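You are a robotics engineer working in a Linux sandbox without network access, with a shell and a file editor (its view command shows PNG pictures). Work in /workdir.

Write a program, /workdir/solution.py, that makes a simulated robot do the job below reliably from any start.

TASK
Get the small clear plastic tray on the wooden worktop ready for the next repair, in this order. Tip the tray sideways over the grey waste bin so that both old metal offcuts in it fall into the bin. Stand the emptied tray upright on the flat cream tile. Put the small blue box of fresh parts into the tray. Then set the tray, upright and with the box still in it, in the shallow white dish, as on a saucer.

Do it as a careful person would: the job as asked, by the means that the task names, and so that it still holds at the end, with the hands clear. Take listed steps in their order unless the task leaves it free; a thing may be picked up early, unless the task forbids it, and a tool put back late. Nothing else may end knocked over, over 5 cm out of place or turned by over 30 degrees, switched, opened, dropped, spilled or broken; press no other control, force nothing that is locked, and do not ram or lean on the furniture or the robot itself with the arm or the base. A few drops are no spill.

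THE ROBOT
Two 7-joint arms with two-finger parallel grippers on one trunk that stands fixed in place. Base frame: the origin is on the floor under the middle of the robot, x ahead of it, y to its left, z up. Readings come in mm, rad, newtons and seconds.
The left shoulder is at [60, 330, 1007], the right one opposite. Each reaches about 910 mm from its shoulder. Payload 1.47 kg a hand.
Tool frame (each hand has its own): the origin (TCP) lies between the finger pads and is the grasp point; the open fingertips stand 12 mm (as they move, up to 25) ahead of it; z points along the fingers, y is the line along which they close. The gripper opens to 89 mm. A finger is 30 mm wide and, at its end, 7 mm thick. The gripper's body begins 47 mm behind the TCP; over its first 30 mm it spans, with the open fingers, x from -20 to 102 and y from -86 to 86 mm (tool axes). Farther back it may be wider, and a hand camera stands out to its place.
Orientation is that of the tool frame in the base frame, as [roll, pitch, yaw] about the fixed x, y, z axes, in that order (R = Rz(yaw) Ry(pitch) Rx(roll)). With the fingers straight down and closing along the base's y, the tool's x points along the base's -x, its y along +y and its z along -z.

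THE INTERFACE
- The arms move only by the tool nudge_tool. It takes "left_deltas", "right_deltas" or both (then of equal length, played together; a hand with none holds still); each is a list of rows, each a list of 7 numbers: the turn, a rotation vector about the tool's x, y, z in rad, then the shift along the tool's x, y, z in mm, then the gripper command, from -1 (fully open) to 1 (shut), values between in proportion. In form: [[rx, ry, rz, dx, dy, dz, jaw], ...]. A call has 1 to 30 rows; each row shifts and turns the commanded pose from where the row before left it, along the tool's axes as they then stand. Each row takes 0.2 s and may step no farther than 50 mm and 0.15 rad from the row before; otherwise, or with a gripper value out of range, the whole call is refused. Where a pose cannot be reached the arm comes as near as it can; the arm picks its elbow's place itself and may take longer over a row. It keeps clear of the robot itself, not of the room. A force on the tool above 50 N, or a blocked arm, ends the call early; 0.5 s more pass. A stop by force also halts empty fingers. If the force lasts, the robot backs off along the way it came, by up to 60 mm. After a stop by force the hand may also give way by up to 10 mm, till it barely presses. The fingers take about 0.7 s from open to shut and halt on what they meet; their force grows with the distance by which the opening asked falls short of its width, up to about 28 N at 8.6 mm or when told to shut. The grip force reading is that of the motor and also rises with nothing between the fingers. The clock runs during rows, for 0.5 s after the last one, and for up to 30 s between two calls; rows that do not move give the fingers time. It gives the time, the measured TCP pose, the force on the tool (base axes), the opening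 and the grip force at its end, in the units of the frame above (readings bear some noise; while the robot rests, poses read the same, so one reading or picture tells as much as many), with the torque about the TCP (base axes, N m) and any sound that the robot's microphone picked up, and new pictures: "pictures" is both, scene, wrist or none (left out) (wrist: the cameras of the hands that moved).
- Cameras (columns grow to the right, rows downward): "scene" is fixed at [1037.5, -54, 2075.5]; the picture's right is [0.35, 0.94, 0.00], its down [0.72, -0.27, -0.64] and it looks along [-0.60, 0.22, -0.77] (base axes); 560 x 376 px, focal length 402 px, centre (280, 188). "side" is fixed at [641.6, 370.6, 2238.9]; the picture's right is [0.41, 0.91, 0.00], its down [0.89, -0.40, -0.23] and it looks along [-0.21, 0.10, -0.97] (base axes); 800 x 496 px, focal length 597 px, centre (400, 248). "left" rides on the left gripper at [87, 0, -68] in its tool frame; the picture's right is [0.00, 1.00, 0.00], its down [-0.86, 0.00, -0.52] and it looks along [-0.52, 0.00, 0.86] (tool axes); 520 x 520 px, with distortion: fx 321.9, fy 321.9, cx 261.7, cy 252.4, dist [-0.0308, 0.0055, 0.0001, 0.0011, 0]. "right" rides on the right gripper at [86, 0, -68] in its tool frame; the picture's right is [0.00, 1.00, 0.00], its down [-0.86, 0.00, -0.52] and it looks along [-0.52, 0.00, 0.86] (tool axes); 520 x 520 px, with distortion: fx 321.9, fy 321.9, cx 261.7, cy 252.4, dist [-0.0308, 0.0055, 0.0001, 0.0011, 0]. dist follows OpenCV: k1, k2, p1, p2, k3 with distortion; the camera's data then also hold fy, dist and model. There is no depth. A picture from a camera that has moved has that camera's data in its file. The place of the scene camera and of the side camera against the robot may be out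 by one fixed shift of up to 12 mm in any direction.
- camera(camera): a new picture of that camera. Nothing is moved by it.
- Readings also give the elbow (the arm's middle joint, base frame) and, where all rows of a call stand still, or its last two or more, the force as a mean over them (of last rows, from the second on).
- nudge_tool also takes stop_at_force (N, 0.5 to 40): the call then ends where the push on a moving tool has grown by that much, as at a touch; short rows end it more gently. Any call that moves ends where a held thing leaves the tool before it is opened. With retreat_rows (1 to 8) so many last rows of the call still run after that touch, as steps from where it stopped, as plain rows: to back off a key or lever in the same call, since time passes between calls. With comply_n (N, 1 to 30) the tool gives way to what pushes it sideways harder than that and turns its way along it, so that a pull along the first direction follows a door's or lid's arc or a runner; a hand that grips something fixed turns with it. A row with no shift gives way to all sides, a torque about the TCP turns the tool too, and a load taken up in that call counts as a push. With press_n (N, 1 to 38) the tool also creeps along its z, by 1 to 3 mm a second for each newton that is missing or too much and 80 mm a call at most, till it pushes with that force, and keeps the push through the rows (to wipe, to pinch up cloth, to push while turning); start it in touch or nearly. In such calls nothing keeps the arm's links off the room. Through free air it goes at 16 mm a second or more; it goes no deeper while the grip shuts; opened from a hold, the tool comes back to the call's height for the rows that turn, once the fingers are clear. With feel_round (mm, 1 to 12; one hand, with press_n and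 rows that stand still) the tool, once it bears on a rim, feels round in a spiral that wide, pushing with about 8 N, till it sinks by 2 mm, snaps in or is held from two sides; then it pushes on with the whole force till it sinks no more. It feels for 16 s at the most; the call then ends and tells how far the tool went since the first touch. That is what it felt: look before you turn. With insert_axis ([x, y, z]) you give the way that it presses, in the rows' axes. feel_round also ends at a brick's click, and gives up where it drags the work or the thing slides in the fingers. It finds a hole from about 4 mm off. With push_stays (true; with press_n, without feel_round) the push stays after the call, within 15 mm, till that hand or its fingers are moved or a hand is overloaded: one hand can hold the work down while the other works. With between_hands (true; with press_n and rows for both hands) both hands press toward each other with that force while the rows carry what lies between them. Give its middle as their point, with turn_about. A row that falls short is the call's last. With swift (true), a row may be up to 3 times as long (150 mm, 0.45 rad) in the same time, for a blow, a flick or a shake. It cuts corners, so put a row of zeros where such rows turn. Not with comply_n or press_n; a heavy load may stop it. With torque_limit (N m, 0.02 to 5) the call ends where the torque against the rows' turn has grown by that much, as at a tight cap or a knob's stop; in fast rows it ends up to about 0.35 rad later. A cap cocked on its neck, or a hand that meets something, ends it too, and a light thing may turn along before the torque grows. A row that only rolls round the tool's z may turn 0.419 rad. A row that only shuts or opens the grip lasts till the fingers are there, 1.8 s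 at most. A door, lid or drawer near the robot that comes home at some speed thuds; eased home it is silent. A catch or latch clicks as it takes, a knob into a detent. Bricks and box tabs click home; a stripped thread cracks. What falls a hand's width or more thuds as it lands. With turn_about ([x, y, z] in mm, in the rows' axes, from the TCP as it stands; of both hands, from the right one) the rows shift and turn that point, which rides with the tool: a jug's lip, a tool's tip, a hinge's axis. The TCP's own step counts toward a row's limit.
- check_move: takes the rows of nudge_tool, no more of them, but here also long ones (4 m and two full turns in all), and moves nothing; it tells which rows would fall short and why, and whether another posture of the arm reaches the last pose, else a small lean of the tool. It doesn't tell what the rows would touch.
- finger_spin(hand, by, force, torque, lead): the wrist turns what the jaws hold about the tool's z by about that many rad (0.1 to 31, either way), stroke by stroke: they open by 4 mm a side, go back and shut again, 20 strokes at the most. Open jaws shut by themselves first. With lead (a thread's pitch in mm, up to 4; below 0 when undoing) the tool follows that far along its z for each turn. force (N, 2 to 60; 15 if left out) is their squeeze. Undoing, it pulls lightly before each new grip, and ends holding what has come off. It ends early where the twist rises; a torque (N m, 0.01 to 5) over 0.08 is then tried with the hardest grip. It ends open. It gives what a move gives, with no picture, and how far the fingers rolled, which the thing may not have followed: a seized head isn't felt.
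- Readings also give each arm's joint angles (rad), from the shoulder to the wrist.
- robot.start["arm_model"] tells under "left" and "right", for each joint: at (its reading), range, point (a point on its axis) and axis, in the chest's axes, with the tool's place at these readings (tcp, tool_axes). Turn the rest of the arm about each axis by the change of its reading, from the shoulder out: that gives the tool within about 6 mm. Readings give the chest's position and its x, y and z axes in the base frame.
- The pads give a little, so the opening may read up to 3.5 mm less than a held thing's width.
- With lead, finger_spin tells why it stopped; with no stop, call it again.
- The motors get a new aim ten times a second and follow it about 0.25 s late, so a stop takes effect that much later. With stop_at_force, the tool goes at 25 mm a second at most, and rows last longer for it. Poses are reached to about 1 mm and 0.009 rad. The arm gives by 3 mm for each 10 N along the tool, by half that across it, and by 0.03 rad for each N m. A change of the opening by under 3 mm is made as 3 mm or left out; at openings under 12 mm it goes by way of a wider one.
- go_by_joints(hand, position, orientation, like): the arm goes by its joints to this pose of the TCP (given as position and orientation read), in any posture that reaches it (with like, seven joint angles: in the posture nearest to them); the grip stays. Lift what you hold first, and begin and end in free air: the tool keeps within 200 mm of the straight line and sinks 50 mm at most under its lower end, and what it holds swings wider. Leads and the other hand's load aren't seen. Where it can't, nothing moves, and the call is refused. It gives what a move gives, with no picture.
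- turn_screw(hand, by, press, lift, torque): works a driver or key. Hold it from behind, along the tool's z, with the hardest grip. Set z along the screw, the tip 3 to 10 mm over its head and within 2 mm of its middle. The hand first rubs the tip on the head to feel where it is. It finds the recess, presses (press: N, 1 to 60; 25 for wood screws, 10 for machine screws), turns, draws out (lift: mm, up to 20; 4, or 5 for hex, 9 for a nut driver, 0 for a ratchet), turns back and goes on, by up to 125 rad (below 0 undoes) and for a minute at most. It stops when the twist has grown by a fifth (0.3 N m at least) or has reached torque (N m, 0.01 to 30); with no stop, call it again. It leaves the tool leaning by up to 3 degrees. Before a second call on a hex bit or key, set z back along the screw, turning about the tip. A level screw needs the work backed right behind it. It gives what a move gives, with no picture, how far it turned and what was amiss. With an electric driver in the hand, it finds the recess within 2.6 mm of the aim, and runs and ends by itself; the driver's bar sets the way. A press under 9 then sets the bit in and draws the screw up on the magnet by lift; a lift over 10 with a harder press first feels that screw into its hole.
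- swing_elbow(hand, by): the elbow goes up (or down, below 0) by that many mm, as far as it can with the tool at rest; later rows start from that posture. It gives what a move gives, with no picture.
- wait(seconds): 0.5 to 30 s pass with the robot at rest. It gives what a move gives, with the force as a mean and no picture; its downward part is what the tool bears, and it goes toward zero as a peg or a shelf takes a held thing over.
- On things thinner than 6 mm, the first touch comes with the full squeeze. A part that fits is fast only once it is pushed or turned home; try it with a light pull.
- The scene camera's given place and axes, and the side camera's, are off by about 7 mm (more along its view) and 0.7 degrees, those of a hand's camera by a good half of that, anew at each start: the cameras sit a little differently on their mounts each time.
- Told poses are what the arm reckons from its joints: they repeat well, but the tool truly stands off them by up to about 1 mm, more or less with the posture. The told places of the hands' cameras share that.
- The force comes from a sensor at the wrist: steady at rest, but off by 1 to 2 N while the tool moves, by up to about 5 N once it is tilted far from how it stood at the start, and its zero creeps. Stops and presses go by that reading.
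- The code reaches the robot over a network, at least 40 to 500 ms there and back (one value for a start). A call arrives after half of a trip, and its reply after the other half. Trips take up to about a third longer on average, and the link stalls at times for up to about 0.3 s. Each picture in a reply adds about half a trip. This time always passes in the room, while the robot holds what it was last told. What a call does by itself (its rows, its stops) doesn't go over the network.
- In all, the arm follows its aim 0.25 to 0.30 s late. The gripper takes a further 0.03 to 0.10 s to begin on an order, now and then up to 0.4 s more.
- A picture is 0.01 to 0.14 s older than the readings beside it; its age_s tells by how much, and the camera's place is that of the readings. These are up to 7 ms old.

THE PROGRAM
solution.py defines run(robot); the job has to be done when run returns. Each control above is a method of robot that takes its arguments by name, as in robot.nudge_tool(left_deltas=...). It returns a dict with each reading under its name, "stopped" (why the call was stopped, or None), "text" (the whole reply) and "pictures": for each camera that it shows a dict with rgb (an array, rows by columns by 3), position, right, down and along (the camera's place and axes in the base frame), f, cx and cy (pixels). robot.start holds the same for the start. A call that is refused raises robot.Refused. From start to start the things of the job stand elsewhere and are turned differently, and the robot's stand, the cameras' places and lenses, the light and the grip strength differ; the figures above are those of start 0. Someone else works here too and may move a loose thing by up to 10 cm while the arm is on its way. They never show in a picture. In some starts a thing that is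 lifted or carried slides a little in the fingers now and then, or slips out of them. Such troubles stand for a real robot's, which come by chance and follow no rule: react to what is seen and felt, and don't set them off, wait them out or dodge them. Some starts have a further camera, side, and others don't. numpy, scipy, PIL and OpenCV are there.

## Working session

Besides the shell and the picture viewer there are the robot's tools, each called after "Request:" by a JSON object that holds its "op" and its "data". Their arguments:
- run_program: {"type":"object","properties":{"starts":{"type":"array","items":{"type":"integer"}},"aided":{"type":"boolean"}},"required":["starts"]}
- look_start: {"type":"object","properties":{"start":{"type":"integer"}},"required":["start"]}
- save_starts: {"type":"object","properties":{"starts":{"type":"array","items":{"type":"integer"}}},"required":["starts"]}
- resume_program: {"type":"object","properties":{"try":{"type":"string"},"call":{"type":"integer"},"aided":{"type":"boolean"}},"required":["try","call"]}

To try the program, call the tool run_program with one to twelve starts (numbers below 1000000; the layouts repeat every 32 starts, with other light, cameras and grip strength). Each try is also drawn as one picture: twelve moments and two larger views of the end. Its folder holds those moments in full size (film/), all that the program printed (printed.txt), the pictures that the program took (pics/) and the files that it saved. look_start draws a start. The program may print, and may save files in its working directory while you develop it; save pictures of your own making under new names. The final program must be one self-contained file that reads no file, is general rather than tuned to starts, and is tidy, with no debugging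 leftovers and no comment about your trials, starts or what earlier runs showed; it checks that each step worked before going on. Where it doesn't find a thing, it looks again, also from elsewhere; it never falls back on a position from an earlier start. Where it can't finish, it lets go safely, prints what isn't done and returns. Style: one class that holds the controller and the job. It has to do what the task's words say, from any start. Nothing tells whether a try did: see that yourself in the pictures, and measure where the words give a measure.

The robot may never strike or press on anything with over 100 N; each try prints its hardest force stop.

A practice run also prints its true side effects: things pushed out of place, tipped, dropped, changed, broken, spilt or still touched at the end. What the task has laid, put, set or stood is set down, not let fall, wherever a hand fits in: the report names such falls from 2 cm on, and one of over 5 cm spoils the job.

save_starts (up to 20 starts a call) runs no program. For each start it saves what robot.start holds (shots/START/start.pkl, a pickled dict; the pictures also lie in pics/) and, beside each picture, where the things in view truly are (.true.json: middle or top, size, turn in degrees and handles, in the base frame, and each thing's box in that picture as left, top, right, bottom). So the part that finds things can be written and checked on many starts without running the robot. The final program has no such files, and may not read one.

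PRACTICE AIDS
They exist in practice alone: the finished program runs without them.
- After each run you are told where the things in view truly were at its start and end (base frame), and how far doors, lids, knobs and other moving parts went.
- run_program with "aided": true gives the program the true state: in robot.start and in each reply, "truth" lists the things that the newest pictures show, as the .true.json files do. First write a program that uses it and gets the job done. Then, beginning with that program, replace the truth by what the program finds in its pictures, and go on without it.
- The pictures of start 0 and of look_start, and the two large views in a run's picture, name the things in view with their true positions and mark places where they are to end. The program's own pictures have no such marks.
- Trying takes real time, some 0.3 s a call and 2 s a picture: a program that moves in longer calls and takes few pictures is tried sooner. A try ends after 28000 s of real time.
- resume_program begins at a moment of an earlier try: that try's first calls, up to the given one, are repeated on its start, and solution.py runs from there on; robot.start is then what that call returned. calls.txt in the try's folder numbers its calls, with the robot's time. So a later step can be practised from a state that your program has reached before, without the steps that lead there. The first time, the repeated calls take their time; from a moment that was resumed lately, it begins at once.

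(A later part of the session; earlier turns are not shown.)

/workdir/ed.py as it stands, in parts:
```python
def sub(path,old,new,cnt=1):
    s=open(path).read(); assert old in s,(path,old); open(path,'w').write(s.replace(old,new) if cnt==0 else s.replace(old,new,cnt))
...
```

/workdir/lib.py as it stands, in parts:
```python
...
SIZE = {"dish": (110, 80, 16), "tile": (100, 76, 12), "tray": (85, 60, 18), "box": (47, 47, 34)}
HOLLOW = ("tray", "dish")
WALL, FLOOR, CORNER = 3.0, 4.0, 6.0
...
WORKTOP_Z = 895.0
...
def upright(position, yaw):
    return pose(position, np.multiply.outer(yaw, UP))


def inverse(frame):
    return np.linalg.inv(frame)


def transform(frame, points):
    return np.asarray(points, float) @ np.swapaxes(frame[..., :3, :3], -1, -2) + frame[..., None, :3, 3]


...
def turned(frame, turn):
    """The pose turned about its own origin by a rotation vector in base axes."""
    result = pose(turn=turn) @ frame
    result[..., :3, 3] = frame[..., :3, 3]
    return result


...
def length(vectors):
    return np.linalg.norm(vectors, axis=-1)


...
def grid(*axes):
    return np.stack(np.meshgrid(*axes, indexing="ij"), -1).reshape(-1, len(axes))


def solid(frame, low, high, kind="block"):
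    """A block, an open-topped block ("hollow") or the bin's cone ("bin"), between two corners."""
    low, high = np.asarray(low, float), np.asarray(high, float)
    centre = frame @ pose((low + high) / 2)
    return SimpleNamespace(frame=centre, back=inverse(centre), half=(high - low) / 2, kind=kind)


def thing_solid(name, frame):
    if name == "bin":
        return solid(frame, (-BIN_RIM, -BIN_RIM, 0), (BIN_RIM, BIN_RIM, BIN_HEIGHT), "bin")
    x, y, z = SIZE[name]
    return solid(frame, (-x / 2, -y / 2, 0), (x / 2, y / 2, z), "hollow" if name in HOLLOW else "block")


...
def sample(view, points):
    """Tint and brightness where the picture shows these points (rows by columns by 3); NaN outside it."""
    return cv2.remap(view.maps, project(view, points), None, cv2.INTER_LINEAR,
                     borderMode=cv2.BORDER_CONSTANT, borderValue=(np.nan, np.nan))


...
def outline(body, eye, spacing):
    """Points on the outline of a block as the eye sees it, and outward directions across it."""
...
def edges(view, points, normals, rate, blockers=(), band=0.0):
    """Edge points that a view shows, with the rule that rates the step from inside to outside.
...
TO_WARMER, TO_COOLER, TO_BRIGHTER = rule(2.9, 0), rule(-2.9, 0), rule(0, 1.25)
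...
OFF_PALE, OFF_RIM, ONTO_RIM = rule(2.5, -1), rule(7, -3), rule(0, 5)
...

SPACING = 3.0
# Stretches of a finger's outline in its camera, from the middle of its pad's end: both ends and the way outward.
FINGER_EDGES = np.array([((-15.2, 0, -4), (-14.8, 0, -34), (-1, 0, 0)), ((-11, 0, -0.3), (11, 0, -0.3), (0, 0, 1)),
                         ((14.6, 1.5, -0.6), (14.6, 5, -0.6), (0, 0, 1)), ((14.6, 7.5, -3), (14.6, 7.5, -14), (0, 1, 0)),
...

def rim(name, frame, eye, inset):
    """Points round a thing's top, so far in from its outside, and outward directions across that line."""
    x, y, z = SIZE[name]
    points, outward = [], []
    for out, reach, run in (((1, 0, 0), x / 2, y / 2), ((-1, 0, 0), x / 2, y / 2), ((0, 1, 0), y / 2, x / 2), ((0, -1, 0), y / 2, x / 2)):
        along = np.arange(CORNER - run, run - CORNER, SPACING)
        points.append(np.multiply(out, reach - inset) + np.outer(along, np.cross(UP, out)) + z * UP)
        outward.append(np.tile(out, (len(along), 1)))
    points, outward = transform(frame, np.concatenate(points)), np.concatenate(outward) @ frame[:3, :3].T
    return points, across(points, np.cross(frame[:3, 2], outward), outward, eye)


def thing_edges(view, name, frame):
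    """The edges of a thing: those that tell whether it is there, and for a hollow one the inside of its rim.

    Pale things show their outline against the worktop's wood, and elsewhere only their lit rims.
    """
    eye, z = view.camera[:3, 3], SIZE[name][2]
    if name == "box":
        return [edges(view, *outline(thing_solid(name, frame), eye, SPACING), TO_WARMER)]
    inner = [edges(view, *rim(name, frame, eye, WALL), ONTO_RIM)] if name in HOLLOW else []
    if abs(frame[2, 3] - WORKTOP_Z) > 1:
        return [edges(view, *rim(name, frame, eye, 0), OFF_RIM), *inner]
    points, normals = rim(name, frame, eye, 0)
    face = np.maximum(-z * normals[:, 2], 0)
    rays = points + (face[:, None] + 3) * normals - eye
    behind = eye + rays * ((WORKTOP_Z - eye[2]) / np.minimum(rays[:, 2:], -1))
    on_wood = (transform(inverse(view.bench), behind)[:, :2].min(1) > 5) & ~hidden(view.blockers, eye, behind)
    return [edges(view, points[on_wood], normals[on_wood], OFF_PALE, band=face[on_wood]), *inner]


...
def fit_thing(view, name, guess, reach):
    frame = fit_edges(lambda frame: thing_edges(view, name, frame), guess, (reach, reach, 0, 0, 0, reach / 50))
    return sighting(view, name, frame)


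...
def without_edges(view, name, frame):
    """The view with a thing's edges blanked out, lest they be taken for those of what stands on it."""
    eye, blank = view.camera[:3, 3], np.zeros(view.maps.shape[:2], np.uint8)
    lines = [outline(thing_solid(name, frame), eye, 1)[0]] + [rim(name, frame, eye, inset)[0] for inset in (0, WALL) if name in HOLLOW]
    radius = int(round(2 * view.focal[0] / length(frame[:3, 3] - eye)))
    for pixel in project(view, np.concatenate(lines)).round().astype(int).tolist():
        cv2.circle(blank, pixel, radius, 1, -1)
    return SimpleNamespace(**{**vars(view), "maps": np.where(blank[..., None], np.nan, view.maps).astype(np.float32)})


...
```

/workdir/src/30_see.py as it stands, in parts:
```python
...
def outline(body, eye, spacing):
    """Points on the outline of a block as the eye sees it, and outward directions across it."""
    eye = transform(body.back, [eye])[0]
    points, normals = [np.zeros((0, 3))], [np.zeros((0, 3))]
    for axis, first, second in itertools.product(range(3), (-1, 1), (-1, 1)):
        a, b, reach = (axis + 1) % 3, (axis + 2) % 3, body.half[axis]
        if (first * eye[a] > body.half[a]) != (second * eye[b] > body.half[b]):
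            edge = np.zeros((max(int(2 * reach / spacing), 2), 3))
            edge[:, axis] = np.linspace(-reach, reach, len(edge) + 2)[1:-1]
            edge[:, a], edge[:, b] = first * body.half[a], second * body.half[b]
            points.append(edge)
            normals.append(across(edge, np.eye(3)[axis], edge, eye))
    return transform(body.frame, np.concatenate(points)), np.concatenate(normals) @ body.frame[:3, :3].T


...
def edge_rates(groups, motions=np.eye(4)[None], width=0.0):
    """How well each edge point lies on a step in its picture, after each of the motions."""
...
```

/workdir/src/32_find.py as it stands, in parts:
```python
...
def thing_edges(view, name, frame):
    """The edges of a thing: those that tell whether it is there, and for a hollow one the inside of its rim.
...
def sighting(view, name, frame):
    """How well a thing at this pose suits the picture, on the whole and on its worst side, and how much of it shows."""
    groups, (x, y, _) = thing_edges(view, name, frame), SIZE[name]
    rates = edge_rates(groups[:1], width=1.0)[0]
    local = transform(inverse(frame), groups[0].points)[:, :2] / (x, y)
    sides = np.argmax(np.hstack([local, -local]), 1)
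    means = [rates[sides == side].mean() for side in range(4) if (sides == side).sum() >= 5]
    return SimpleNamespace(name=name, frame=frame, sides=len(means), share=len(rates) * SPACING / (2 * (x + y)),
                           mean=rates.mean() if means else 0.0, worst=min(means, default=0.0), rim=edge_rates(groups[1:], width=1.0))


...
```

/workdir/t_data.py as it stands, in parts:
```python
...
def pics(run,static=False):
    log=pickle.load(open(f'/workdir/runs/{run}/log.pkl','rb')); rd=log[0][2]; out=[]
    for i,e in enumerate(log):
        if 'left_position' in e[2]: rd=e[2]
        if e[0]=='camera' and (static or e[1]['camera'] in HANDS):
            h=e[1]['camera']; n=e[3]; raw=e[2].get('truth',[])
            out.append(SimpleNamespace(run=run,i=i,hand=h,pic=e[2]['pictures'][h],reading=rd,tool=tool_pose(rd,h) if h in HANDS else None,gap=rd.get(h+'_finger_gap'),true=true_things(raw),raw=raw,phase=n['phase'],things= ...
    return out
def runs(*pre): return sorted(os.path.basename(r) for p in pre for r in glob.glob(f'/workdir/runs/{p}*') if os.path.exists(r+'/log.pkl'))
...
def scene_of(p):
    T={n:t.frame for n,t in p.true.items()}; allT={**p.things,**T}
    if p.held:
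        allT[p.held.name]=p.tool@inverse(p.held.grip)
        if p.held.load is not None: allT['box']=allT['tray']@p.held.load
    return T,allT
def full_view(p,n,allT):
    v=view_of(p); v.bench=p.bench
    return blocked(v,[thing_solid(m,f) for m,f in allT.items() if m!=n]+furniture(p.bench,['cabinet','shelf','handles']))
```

```bash
cd /workdir; cat dev/base.py dev/aid.py build.sh t_data.py t_held.py t_common.py ed.py
```

```text
# ======== dev layer
import pickle, time
NAMES={'screw tray':'tray','waste bin':'bin','ceramic soldering tile':'tile','motors box':'box','parts dish':'dish'}
def truth_poses(things):
    out={}
    for t in things:
        if t['name'] in NAMES and 'tilt' in t and 'centre' in t and (t['name']!='motors box' or sorted(t['size'])==[34,46,48]):
            n=NAMES[t['name']]; h=270 if n=='bin' else SIZE[n][2]
            out[n]=upright((*t['centre'][:2],t['centre'][2]-h/2),0 if n=='bin' else np.radians(t['yaw']+(90 if n in('tray','box') else 0)))
    return out
def short(T): return f"{np.round(T[:3,3],1).tolist()} y{np.degrees(yaw_of(T)):.0f}"
def desc(w):
    if not w.hand: return 'none'
    r=w.reach; sk=np.degrees(wrap(yaw_of(r['open']),np.pi/2)); return f"{w.step.name}->{w.step.host} {w.hand[0]} w{r['width']:2.0f} l{np.degrees(np.arcsin(r['grip'][2,0])):3.0f} s{sk:3.0f} c{w.cost:4.1f}"
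class Dev(TrayJob):
    verbose=False
    def __init__(self,robot):
        super().__init__(robot); self.log=[('start',{},robot.start,None)]; self.note=None; self.phase='survey'; self.out=open('dev.txt','w')
    def say(self,*a): print(f'[{len(self.log)-1}]',*a,file=self.out,flush=True)
    def call(self,control,**k):
        try: r=super().call(control,**k)
        except self.robot.Refused as e:
            self.say('REFUSED',control,e); raise
        h=self.held
        self.log.append((control,k,r,dict(phase=self.phase,things=dict(self.things),bench=self.bench,emptied=self.emptied,held=dict(vars(h)) if h else None)))
        if h and 'truth' in r and control!='camera':
            c=[t['centre'] for t in r['truth'] if NAMES.get(t['name'])==h.name and 'tilt' in t and 'centre' in t and (h.name!='box' or sorted(t['size'])==[34,46,48])]
            if c:
                c=transform(inverse(self.tool(h.hand)),c)[0]
                if hasattr(h,'c') and length(c-h.c)>2.5: self.say('  SLID',h.name,(c-h.c).round(1),'in thing',(h.grip[:3,:3]@(c-h.c)).round(1),f"t{r['time_s']} since grip {r['time_s']-h.t0:.1f} z{self.tool(h.hand)[2,3]:.0f} n{len(k.get(h.hand+'_deltas',[]))}")
                if not hasattr(h,'c'): h.t0=r['time_s']
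                h.c=c
        h=k.get('hand') or ('left' if 'left_deltas' in k else 'right')
        snd=[l for l in r['text'].split('\n') if 'sound' in l.lower() or 'heard' in l.lower()]
        if (self.verbose or r.get('stopped') or snd) and control!='camera':
            n=len(k.get(h+'_deltas',[]))
            self.say(f"  {control[:5]} {h[0]} n{n} t{r.get('time_s')} p{r.get(h+'_position')} gap {r.get(h+'_finger_gap')} gf {r.get(h+'_gripper_force')} F{r.get(h+'_ft_force')}", (r['stopped'] or '')[:110], *snd)
        return r
    def save(self): pickle.dump(self.log,open('log.pkl','wb'))
    def plan_next(self):
        t=time.process_time(); w=super().plan_next(); self.say('PLAN',desc(w),f'{time.process_time()-t:.0f}s'); return w
    def plan_dish_shift(self,cost,rate):
        w=super().plan_dish_shift(cost,rate); self.say(f'dish cost {cost:.1f}',w and desc(w)); return w
    def plan_carry(self,step):
        p=super().plan_carry(step)
        if p is None: self.say('NO CARRY')
        elif 'pour' in p:
            t=p['pour'][-1]@inverse(self.held.grip); self.say(f"  pour c{p['cost']:.1f} tray at",((t@pose((0,0,9)))[:3,3]-self.things['bin'][:3,3]-270*UP).round(),'down in tray',(-t[2,:3]).round(2),'tool z',p['pour'][-1][:3,2].round(2))
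        return p
    def lose(self): self.say('LOST',self.held.name); super().lose()
def _wrap(name):
    def f(self,*a,**k):
        old,self.phase=self.phase,name
        if name!='look_around': self.say(name)
        try: return getattr(TrayJob,name)(self,*a,**k)
        finally: self.phase=old if name=='put_aside' else 'after'
    return f
for _n in ('pick_up','pour','set_down','look_around'): setattr(Dev,_n,_wrap(_n))
def go(cls,robot):
    j=cls(robot)
    try: j.run()
    finally: j.say('END',j.undone(),j.reading['time_s']); j.save()
class Aid(Dev):
    def survey(self):
        st=self.robot.start; views=[make_view(st['pictures'][c]) for c in st['pictures'] if c!='right']
        b=search_bench(views,self.random); b,_=fit_bench(views,b,40)
        a=0 if abs(yaw_of(b))<0.3 else -np.pi/4
        c=transform(upright((0,0,0),-a)@b,[[581,117,0]])[0][:2]-[581,117]; base=np.array([230,230] if a==0 else [182,233])
        c=base+50*np.round((c-base)/50)
        self.bench=upright((0,0,895),a)@pose((*c,0))
        self.things={'bin':truth_poses(st['truth'])['bin']}; self.all={}; self.prev={}
        self.clutter=[solid(upright(t['centre'],np.radians(t['yaw'])),-np.array(t['size'])/2,np.array(t['size'])/2) for t in st['truth'] if t['name'] in('kitchen scale','masking tape')]
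    def look(self,hand):
        if self.phase in('look_around','after'): self.call('camera',camera='scene')
        self.raw=raw=[t for t in self.call('camera',camera=hand)['truth'] if t['name']!='motors box' or sorted(t['size'])==[34,46,48]]; tr=truth_poses(raw); held=self.held
        tilt={NAMES[t['name']]:t['tilt'] for t in raw if t['name'] in NAMES and 'centre' in t}
        for n,f in tr.items():
            if held and (n==held.name or n=='box' and held.load is not None): continue
            if n in self.things:
                per=np.pi/2 if n=='box' else np.pi
                if n not in('box','bin'): f=upright(f[:3,3],yaw_of(self.things[n])+wrap(yaw_of(f)-yaw_of(self.things[n]),per))
                if not near(f,self.things[n],4,0.06): self.say('MOVED',n,short(self.things[n]),'->',short(f))
            if tilt[n]>2: self.say('TILT',n,tilt[n],short(f))
            self.things[n]=f
        if held:
            n=held.name; guess=self.tool(hand)@inverse(held.grip); c=[t['centre'] for t in raw if NAMES.get(t['name'])==n and 'centre' in t]
            if not c: self.say('held not seen'); self.lose(); return
            d=c[0]-(guess@pose((0,0,SIZE[n][2]/2)))[:3,3]; dy=wrap(yaw_of(tr[n])-yaw_of(guess),np.pi)
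            self.say('  held',n,'d',(self.tool(hand)[:3,:3].T@d).round(1),f'dyaw {np.degrees(dy):.0f} tilt {tilt[n]} vs {np.degrees(lean_of(guess)):.0f} gap {self.gap(hand)}')
            if length(d)>30: self.lose(); return
            if lean_of(guess)<0.3: held.grip=inverse(turned(shifted(guess,d),dy*UP))@self.tool(hand)
    def tray_is_empty(self):
        c=(self.tool(self.held.hand)@inverse(self.held.grip))[:3,3]
        raw=self.raw+self.call('camera',camera='scene')['truth']
        return not [t for t in raw if 'offcut' in t['name'] and length(t['centre']-c)<60]
def run(robot): go(Aid,robot)
cd /workdir; cat src/[0-9]*.py > lib.py
if [ -n "$1" ]; then cat lib.py dev/base.py dev/$1.py > solution.py; fi
from t_common import *
import glob,os
np.set_printoptions(suppress=True,linewidth=200,precision=2)
def true_things(raw):
    out={}
    for t in raw:
        if t['name'] in NAMES and 'centre' in t and 'tilt' in t and (t['name']!='motors box' or sorted(t['size'])==[34,46,48]):
            n=NAMES[t['name']]; h=270 if n=='bin' else SIZE[n][2]
            out[n]=SimpleNamespace(frame=upright((*t['centre'][:2],t['centre'][2]-h/2),0 if n=='bin' else np.radians(t['yaw']+(90 if n in('tray','box') else 0))),tilt=t['tilt'],centre=np.array(t['centre']))
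    return out
def pics(run,static=False):
    log=pickle.load(open(f'/workdir/runs/{run}/log.pkl','rb')); rd=log[0][2]; out=[]
    for i,e in enumerate(log):
        if 'left_position' in e[2]: rd=e[2]
        if e[0]=='camera' and (static or e[1]['camera'] in HANDS):
            h=e[1]['camera']; n=e[3]; raw=e[2].get('truth',[])
            out.append(SimpleNamespace(run=run,i=i,hand=h,pic=e[2]['pictures'][h],reading=rd,tool=tool_pose(rd,h) if h in HANDS else None,gap=rd.get(h+'_finger_gap'),true=true_things(raw),raw=raw,phase=n['phase'],things=n['things'],held=n['held'] and SimpleNamespace(**n['held']),bench=n['bench'],emptied=n['emptied'],start=log[0][2]))
    return out
def runs(*pre): return sorted(os.path.basename(r) for p in pre for r in glob.glob(f'/workdir/runs/{p}*') if os.path.exists(r+'/log.pkl'))
def crop(p,centre,r=110,k=2):
    v=make_view(p.pic); c=project(v,[centre])[0]
    M=np.array([[k,0,k*(r-c[0])],[0,k,k*(r-c[1])]],float)
    return cv2.warpAffine(p.pic['rgb'],M,(2*r*k,2*r*k),flags=cv2.INTER_CUBIC),M
_cal={}
def cal(p):
    if (p.run,p.hand) not in _cal: _cal[p.run,p.hand]=camera_shift(make_view(p.start['pictures'][p.hand]),tool_pose(p.start,p.hand),p.start[p.hand+'_finger_gap'])
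    return _cal[p.run,p.hand]
def view_of(p):
    v=make_view(p.pic); v.camera=shifted(v.camera,p.tool[:3,:3]@cal(p)); v.blockers=hand_solids(p.tool,p.gap); return v
def draw_box(im,M,v,F,size,col=(255,0,0)):
    x,y,z=size; P=grid((-x/2,x/2),(-y/2,y/2),(0,z)); q=project(v,transform(F,P))@M[:,:2].T+M[:,2]
    for i in range(8):
        for j in (1,2,4):
            if not i&j:
                a,b=q[i],q[i|j]
                for t0,t1 in ((0,.25),(.75,1)): cv2.line(im,tuple((16*(a+(b-a)*t0)).round().astype(int).tolist()),tuple((16*(a+(b-a)*t1)).round().astype(int).tolist()),col,1,cv2.LINE_AA,4)
def zoom(p,v,centre,mm=75,px=480):
    c=project(v,[centre])[0]; r=mm*v.focal[0]/(inverse(v.camera)@np.append(centre,1))[2]; k=px/2/r
    M=np.array([[k,0,k*(r-c[0])],[0,k,k*(r-c[1])]],float)
    return cv2.warpAffine(p.pic['rgb'],M,(px,px),flags=cv2.INTER_CUBIC),M
def draw_edges(im,M,groups):
    for g in groups:
        if not len(g.points): continue
        q=project(g.view,g.points)@M[:,:2].T+M[:,2]
        for a,r in zip(q,edge_rates([g])[0]): cv2.circle(im,tuple(a.round().astype(int).tolist()),2,(0,255,0) if r>.5 else (255,255,0) if r>.2 else (255,0,0),-1)
def scene_of(p):
    T={n:t.frame for n,t in p.true.items()}; allT={**p.things,**T}
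    if p.held:
        allT[p.held.name]=p.tool@inverse(p.held.grip)
        if p.held.load is not None: allT['box']=allT['tray']@p.held.load
    return T,allT
def full_view(p,n,allT):
    v=view_of(p); v.bench=p.bench
    return blocked(v,[thing_solid(m,f) for m,f in allT.items() if m!=n]+furniture(p.bench,['cabinet','shelf','handles']))
from t_data import *
from mont import mont
rows=[];ims=[]
for r in runs('013','012','009_start3'):
    grip=None
    for p in pics(r):
        if not p.held: grip=None; continue
        n=p.held.name; first=grip is None
        if first: grip=p.held.grip; tipped=False
        if n not in p.true: continue
        v=view_of(p); v.bench=p.bench; g=p.tool@inverse(grip)
        if lean_of(g)>.4: tipped=True; continue
        T,allT=scene_of(p)
        if first:
            v2=view_of(p); v2.bench=p.bench; v2.blockers=hand_solids(p.tool,p.gap+9*(p.held.width>6)); load=p.held.load
            if load is not None:
                b=fit_thing(v2,'box',g@load,5).frame; g=fit_thing(blocked(v2,[thing_solid('box',b)]),n,g,3).frame; load=inverse(g)@b
            else: g=fit_thing(v2,n,g,8 if n=='box' else 3).frame
            grip=inverse(g)@p.tool
        p.held.load=load
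        grip=fit_held(v,p.held,p.tool,grip); tipped=False; F=p.tool@inverse(grip)
        e=(F@pose((0,0,SIZE[n][2]/2)))[:3,3]-p.true[n].centre
        if first: e0=p.tool[:3,:3].T@e
        if length(e)>100: continue
        e=e-p.tool[:3,:3]@e0
        v.blockers=hand_solids(p.tool,p.gap+9*(p.held.width>6)); s=sighting(v,n,F)
        rows.append((r,p.i,n+('+' if p.held.load is not None else '')+('p' if p.held.width<6 else ''),s.mean,s.worst,s.share,*e,np.degrees(lean_of(F))-p.true[n].tilt,np.degrees(wrap(yaw_of(F)-yaw_of(p.true[n].frame),np.pi/2))))
        im,M=zoom(p,v,(F@pose((0,0,SIZE[n][2]/2)))[:3,3],SIZE[n][0]*.55+18,340); draw_edges(im,M,thing_edges(v,n,F)+(thing_edges(v,'box',F@p.held.load) if p.held.load is not None else [])); cv2.putText(im,f"{r[2:]} {p.i} m{s.mean:.2f} {e.round()} {rows[-1][-2]:.0f}",(3,15),0,.45,(255,0,255),1); ims.append(im)
for n in sorted({w[2] for w in rows}):
    a=np.array([w[3:] for w in rows if w[2]==n]); print(n,len(a),'mean',np.percentile(a[:,0],[0,5,50]),'share',np.percentile(a[:,2],[0,50]),'xy',np.percentile(np.hypot(a[:,3],a[:,4]),[50,90,100]).round(1),'z',np.percentile(a[:,5],[0,10,50,90,100]).round(1),'tilt',np.percentile(a[:,6],[0,10,90,100]).round(1),'yaw',np.abs(a[:,7]).max().round(1))
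bad=sorted(range(len(rows)),key=lambda i:-length(np.array(rows[i][6:10])))[:12]
mont([ims[i] for i in bad],6,'view/m.png')
import pickle,json,time,sys
from lib import *
NAMES={'screw tray':'tray','waste bin':'bin','ceramic soldering tile':'tile','motors box':'box','parts dish':'dish'}
def truth_poses(things):
    out={}
    for t in things:
        if t['name'] in NAMES and 'centre' in t:
            n=NAMES[t['name']]; out[n]=upright((*t['centre'][:2],t['foot_top_z'][0]),np.radians(t['yaw']+(90 if n in('tray','box') else 0)))
    return out
def true_bench(s):
    b=pickle.load(open('/workdir/bench_est.pkl','rb'))[s%32,'side']; a=0 if s%32 in (0,4) else -np.pi/4
    c=transform(upright((0,0,0),-a)@b,[[581,117,0]])[0][:2]-[581,117]; base=np.array([230,230] if a==0 else [182,233])
    c=base+50*np.round((c-base)/50)
    return upright((0,0,895),a)@pose((*c,0))
def load(s):
    d=pickle.load(open(f'/workdir/shots/{s}/start.pkl','rb'))
    return d,truth_poses(json.load(open(f'/workdir/shots/{s}/pics/000_scene.true.json'))['things']),true_bench(s)
def sub(path,old,new,cnt=1):
    s=open(path).read(); assert old in s,(path,old); open(path,'w').write(s.replace(old,new) if cnt==0 else s.replace(old,new,cnt))
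def between(path,a,b,new):
    s=open(path).read(); i=s.index(a); j=s.index(b,i) if b else len(s); open(path,'w').write(s[:i]+new+s[j:])
```

```bash
cd /workdir; export OMP_NUM_THREADS=1 OPENBLAS_NUM_THREADS=1; sed -n 138,149p src/20_arm.py
python - <<'E'
from ed import *
sub('src/30_see.py','''            edge = np.zeros((max(int(2 * reach / spacing), 2), 3))
            edge[:, axis] = np.linspace(-reach, reach, len(edge) + 2)[1:-1]
            edge[:, a], edge[:, b] = first * body.half[a], second * body.half[b]
''','''            middle = np.zeros(3)
            middle[[a, b]] = first * body.half[a], second * body.half[b]
            span = 2 * reach * length((middle - eye)[[a, b]]) / length(middle - eye)
            edge = middle + np.outer(np.linspace(-reach, reach, int(span / spacing) + 2)[1:-1], np.eye(3)[axis])
''')
sub('src/32_find.py',''', rim=edge_rates(groups[1:], width=1.0))''',')')
sub('src/32_find.py','''    groups, (x, y, _) = thing_edges(view, name, frame), SIZE[name]
    rates = edge_rates(groups[:1], width=1.0)[0]
    local = transform(inverse(frame), groups[0].points)[:, :2] / (x, y)''','''    outer, (x, y, _) = thing_edges(view, name, frame)[0], SIZE[name]
    rates = edge_rates([outer], width=1.0)[0]
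    local = transform(inverse(frame), outer.points)[:, :2] / (x, y)''')
E
sh build.sh; python t_held.py
```

```text
    legs = np.clip(np.searchsorted(marks, places) - 1, 0, len(goals) - 1)
    shares = ((places - marks[legs]) / np.diff(marks)[legs])[:, None]
    poses = shifted(turned(poses[legs], shares * turns[legs]), shares * shifts[legs])
    shifts, turns = difference(np.eye(4), inverse(poses[:-1]) @ poses[1:])
    return np.hstack([turns, shifts])


def arm_solids(arm, joints):
    """Blocks around an arm that stands still."""
    links = link_poses(arm, np.array([joints]))
    hand = hand_spheres([GAP_OPEN])[0]
    centres = np.concatenate([arm_centres(arm, links)[0], transform(links[0, 6] @ arm.tool, hand[:, :3])])
box 58 mean [0.75 0.75 0.97] share [0.72 0.99] xy [0.7 2.4 4.2] z [-8.4 -4.1 -0.   0.5  1.3] tilt [-3.9 -0.1  4.  11.2] yaw 1.8
dishp 18 mean [1. 1. 1.] share [0.42 0.43] xy [0.6 1.4 1.8] z [-0.9 -0.6 -0.   0.6  0.8] tilt [-0.5  0.5  1.3  1.8] yaw 1.0
tray 66 mean [0.75 0.83 0.97] share [0.64 0.85] xy [0.6 1.1 1.8] z [-1.7 -1.  -0.1  0.6  1.3] tilt [-1.6 -0.6  1.1  1.9] yaw 1.1
tray+ 34 mean [0.63 0.72 0.93] share [0.68 0.85] xy [0.6 1.1 2.2] z [-4.5 -1.  -0.1  0.4  1.3] tilt [-0.6  0.1  3.6  5.9] yaw 1.4
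tray+p 18 mean [0.14 0.19 0.51] share [0.32 0.39] xy [0.8 1.7 6.1] z [-3.3 -2.4 -0.3  0.5  2.4] tilt [-1.5 -1.3  1.3  1.9] yaw 1.0
trayp 42 mean [0.7  0.81 0.98] share [0.36 0.39] xy [0.7 1.8 2.5] z [-2.7 -1.1 -0.   0.8  1.8] tilt [-3.3 -0.6  1.3  2.1] yaw 1.0
```

View /workdir/view/m.png

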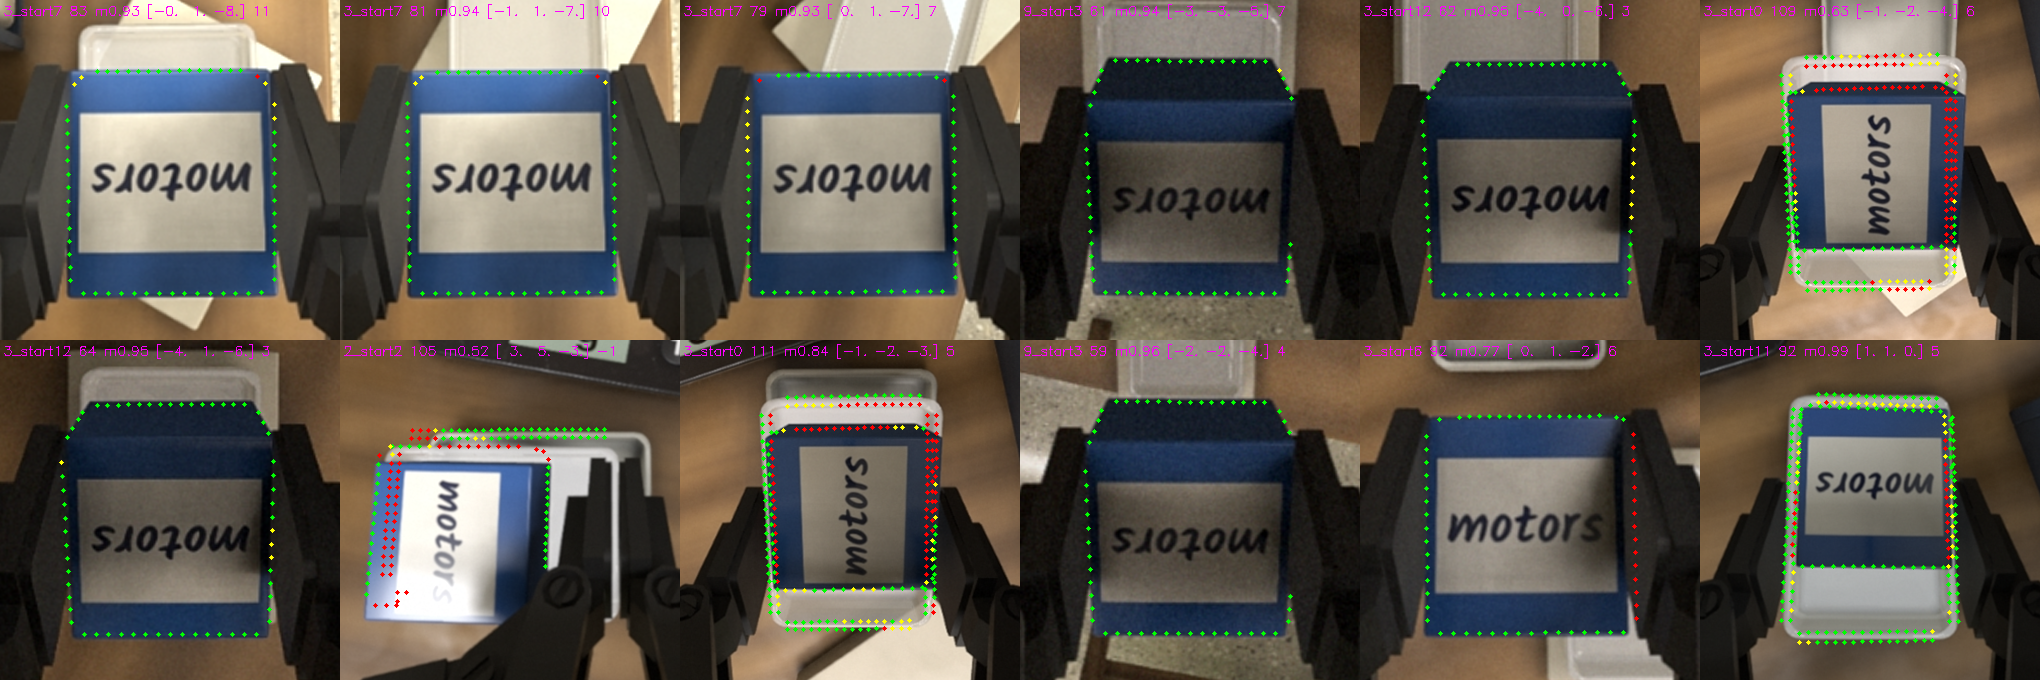

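```bash
cd /workdir; export OMP_NUM_THREADS=1 OPENBLAS_NUM_THREADS=1
python - <<'E'
from ed import *
f='src/32_find.py'
sub(f,'''def rim(name, frame, eye, inset):
    """Points round a thing's top, so far in from its outside, and outward directions across that line."""
    x, y, z = SIZE[name]
''','''def rim(size, frame, eye, inset=0.0):
    """Points round a thing's top, so far in from its outside, and outward directions across that line."""
    x, y, z = size
''')
sub(f,'''def thing_edges(view, name, frame):''','''def box_edges(view, frame):
    """The outline of the box, which is not quite square, and that of its label, which tells how it is turned."""
    eye, (x, y, z) = view.camera[:3, 3], BOX
    ends = grid((-9, 9), (-17.5, 17.5), [z])
    lengthwise, crosswise = sample(view, transform(frame, [ends, ends[:, [1, 0, 2]]]))[..., 0]
    frame = frame @ upright((0, 0, 0), np.pi / 2 * (np.nansum(crosswise - lengthwise) > 0))
    body = solid(frame, (-x / 2, -y / 2, 0), (x / 2, y / 2, z))
    return [edges(view, *outline(body, eye, SPACING), TO_WARMER), edges(view, *rim((*LABEL, z), frame, eye), TO_COOLER)]


def thing_edges(view, name, frame):''')
sub(f,'''    eye, z = view.camera[:3, 3], SIZE[name][2]
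    if name == "box":
        return [edges(view, *outline(thing_solid(name, frame), eye, SPACING), TO_WARMER)]
    inner = [edges(view, *rim(name, frame, eye, WALL), ONTO_RIM)] if name in HOLLOW else []
    if abs(frame[2, 3] - WORKTOP_Z) > 1:
        return [edges(view, *rim(name, frame, eye, 0), OFF_RIM), *inner]
    points, normals = rim(name, frame, eye, 0)
    face = np.maximum(-z * normals[:, 2], 0)
''','''    if name == "box":
        return box_edges(view, frame)
    eye, size = view.camera[:3, 3], SIZE[name]
    points, normals = rim(size, frame, eye)
    inner = [edges(view, *rim(size, frame, eye, WALL), ONTO_RIM)] if name in HOLLOW else []
    if abs(frame[2, 3] - WORKTOP_Z) > 1:
        return [edges(view, points, normals, OFF_RIM), *inner]
    face = np.maximum(-size[2] * normals[:, 2], 0)
''')
sub(f,'''[rim(name, frame, eye, inset)[0] for''','''[rim(SIZE[name], frame, eye, inset)[0] for''')
sub(f,'SPACING = 3.0\n','SPACING = 3.0\nBOX, LABEL = (48, 46, 34), (28.8, 41.4)\n')
E
sh build.sh; python t_held.py
cat > /tmp/lab.py <<'E'
from t_data import *
import lib
out=[]
for r in runs('013'):
    for p in pics(r):
        if p.held or 'box' not in p.true or p.true['box'].frame[2,3]>897: continue
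        T,allT=scene_of(p); v=full_view(p,'box',allT); d=length(T['box'][:3,3]-v.camera[:3,3])
        if d>200: continue
        s=fit_thing(v,'box',T['box'],5)
        if s.sides<4: continue
        g=lib.box_edges(v,s.frame)[1]; loc=transform(inverse(s.frame),g.points)[:,:2]; long=np.abs(np.abs(loc).max(1)-20.7)<.05
        offs=np.arange(-2,2.01,.1); tint=np.array([sample(v,(g.points+o*g.normals)[None])[0,:,0] for o in offs]); L=np.array([np.exp(sample(v,(g.points+o*g.normals)[None])[0,:,1]) for o in offs])
        out.append([offs[1:-1][np.argmin((a[2:]-a[:-2])[:,m].mean(1))] for a in (tint,L) for m in (~long,long)]+[d,s.mean])
print(np.array(out))
E
PYTHONPATH=. python /tmp/lab.py
```

```text
box 58 mean [0.71 0.76 0.97] share [0.72 0.99] xy [0.8 1.8 2.7] z [-7.3 -3.4 -0.3  0.3  1.2] tilt [-0.8 -0.2  2.6  9.3] yaw 1.5
dishp 18 mean [1. 1. 1.] share [0.42 0.43] xy [0.6 1.4 1.8] z [-0.9 -0.6 -0.   0.6  0.8] tilt [-0.5  0.5  1.3  1.8] yaw 1.0
tray 66 mean [0.75 0.83 0.97] share [0.64 0.85] xy [0.6 1.1 1.8] z [-1.7 -1.  -0.1  0.6  1.3] tilt [-1.6 -0.6  1.1  1.9] yaw 1.1
tray+ 34 mean [0.64 0.76 0.94] share [0.68 0.85] xy [0.5 1.1 3.2] z [-3.8 -0.7 -0.   0.5  1.7] tilt [-0.8  0.3  3.3  5.2] yaw 1.0
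tray+p 18 mean [0.15 0.17 0.5 ] share [0.35 0.39] xy [0.6 1.8 1.9] z [-2.8 -2.7 -0.5  0.2  1.2] tilt [-1.5 -1.   2.3  2.9] yaw 1.2
trayp 42 mean [0.7  0.81 0.98] share [0.36 0.39] xy [0.7 1.8 2.5] z [-2.7 -1.1 -0.   0.8  1.8] tilt [-3.3 -0.6  1.3  2.1] yaw 1.0Traceback (most recent call last):
  File "/tmp/lab.py", line 1, in <module>
    from t_data import *
  File "/workdir/t_data.py", line 1, in <module>
    from t_common import *
  File "/workdir/t_common.py", line 2, in <module>
    from lib import *
  File "/workdir/lib.py", line 9, in <module>
    import cv2
ModuleNotFoundError: No module named 'cv2'
```

```bash
cd /workdir; export OMP_NUM_THREADS=1 OPENBLAS_NUM_THREADS=1; cp /tmp/lab.py t_lab.py; python t_lab.py | head -14
```

```text
[[  0.4    0.1    0.1   -0.4  193.86   0.97]
 [  0.5    0.1    0.1   -0.3  183.38   0.99]
 [  0.6   -0.1    0.1   -0.6  196.56   0.99]
 [  0.6    0.2    0.    -0.3  198.6    0.98]
 [  0.6    0.1    0.1   -0.4  191.82   0.98]
 [  0.6    0.1    0.2   -0.3  188.57   0.99]
 [  0.4   -0.1   -0.1   -0.3  193.54   0.99]
 [  0.6    0.1    0.2   -0.2  198.54   0.98]
 [  0.6    0.     0.    -0.5  193.96   0.99]
 [  0.6   -0.1    0.1   -0.5  198.64   0.99]
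 [  0.5    0.1    0.    -0.3  192.64   1.  ]]
```

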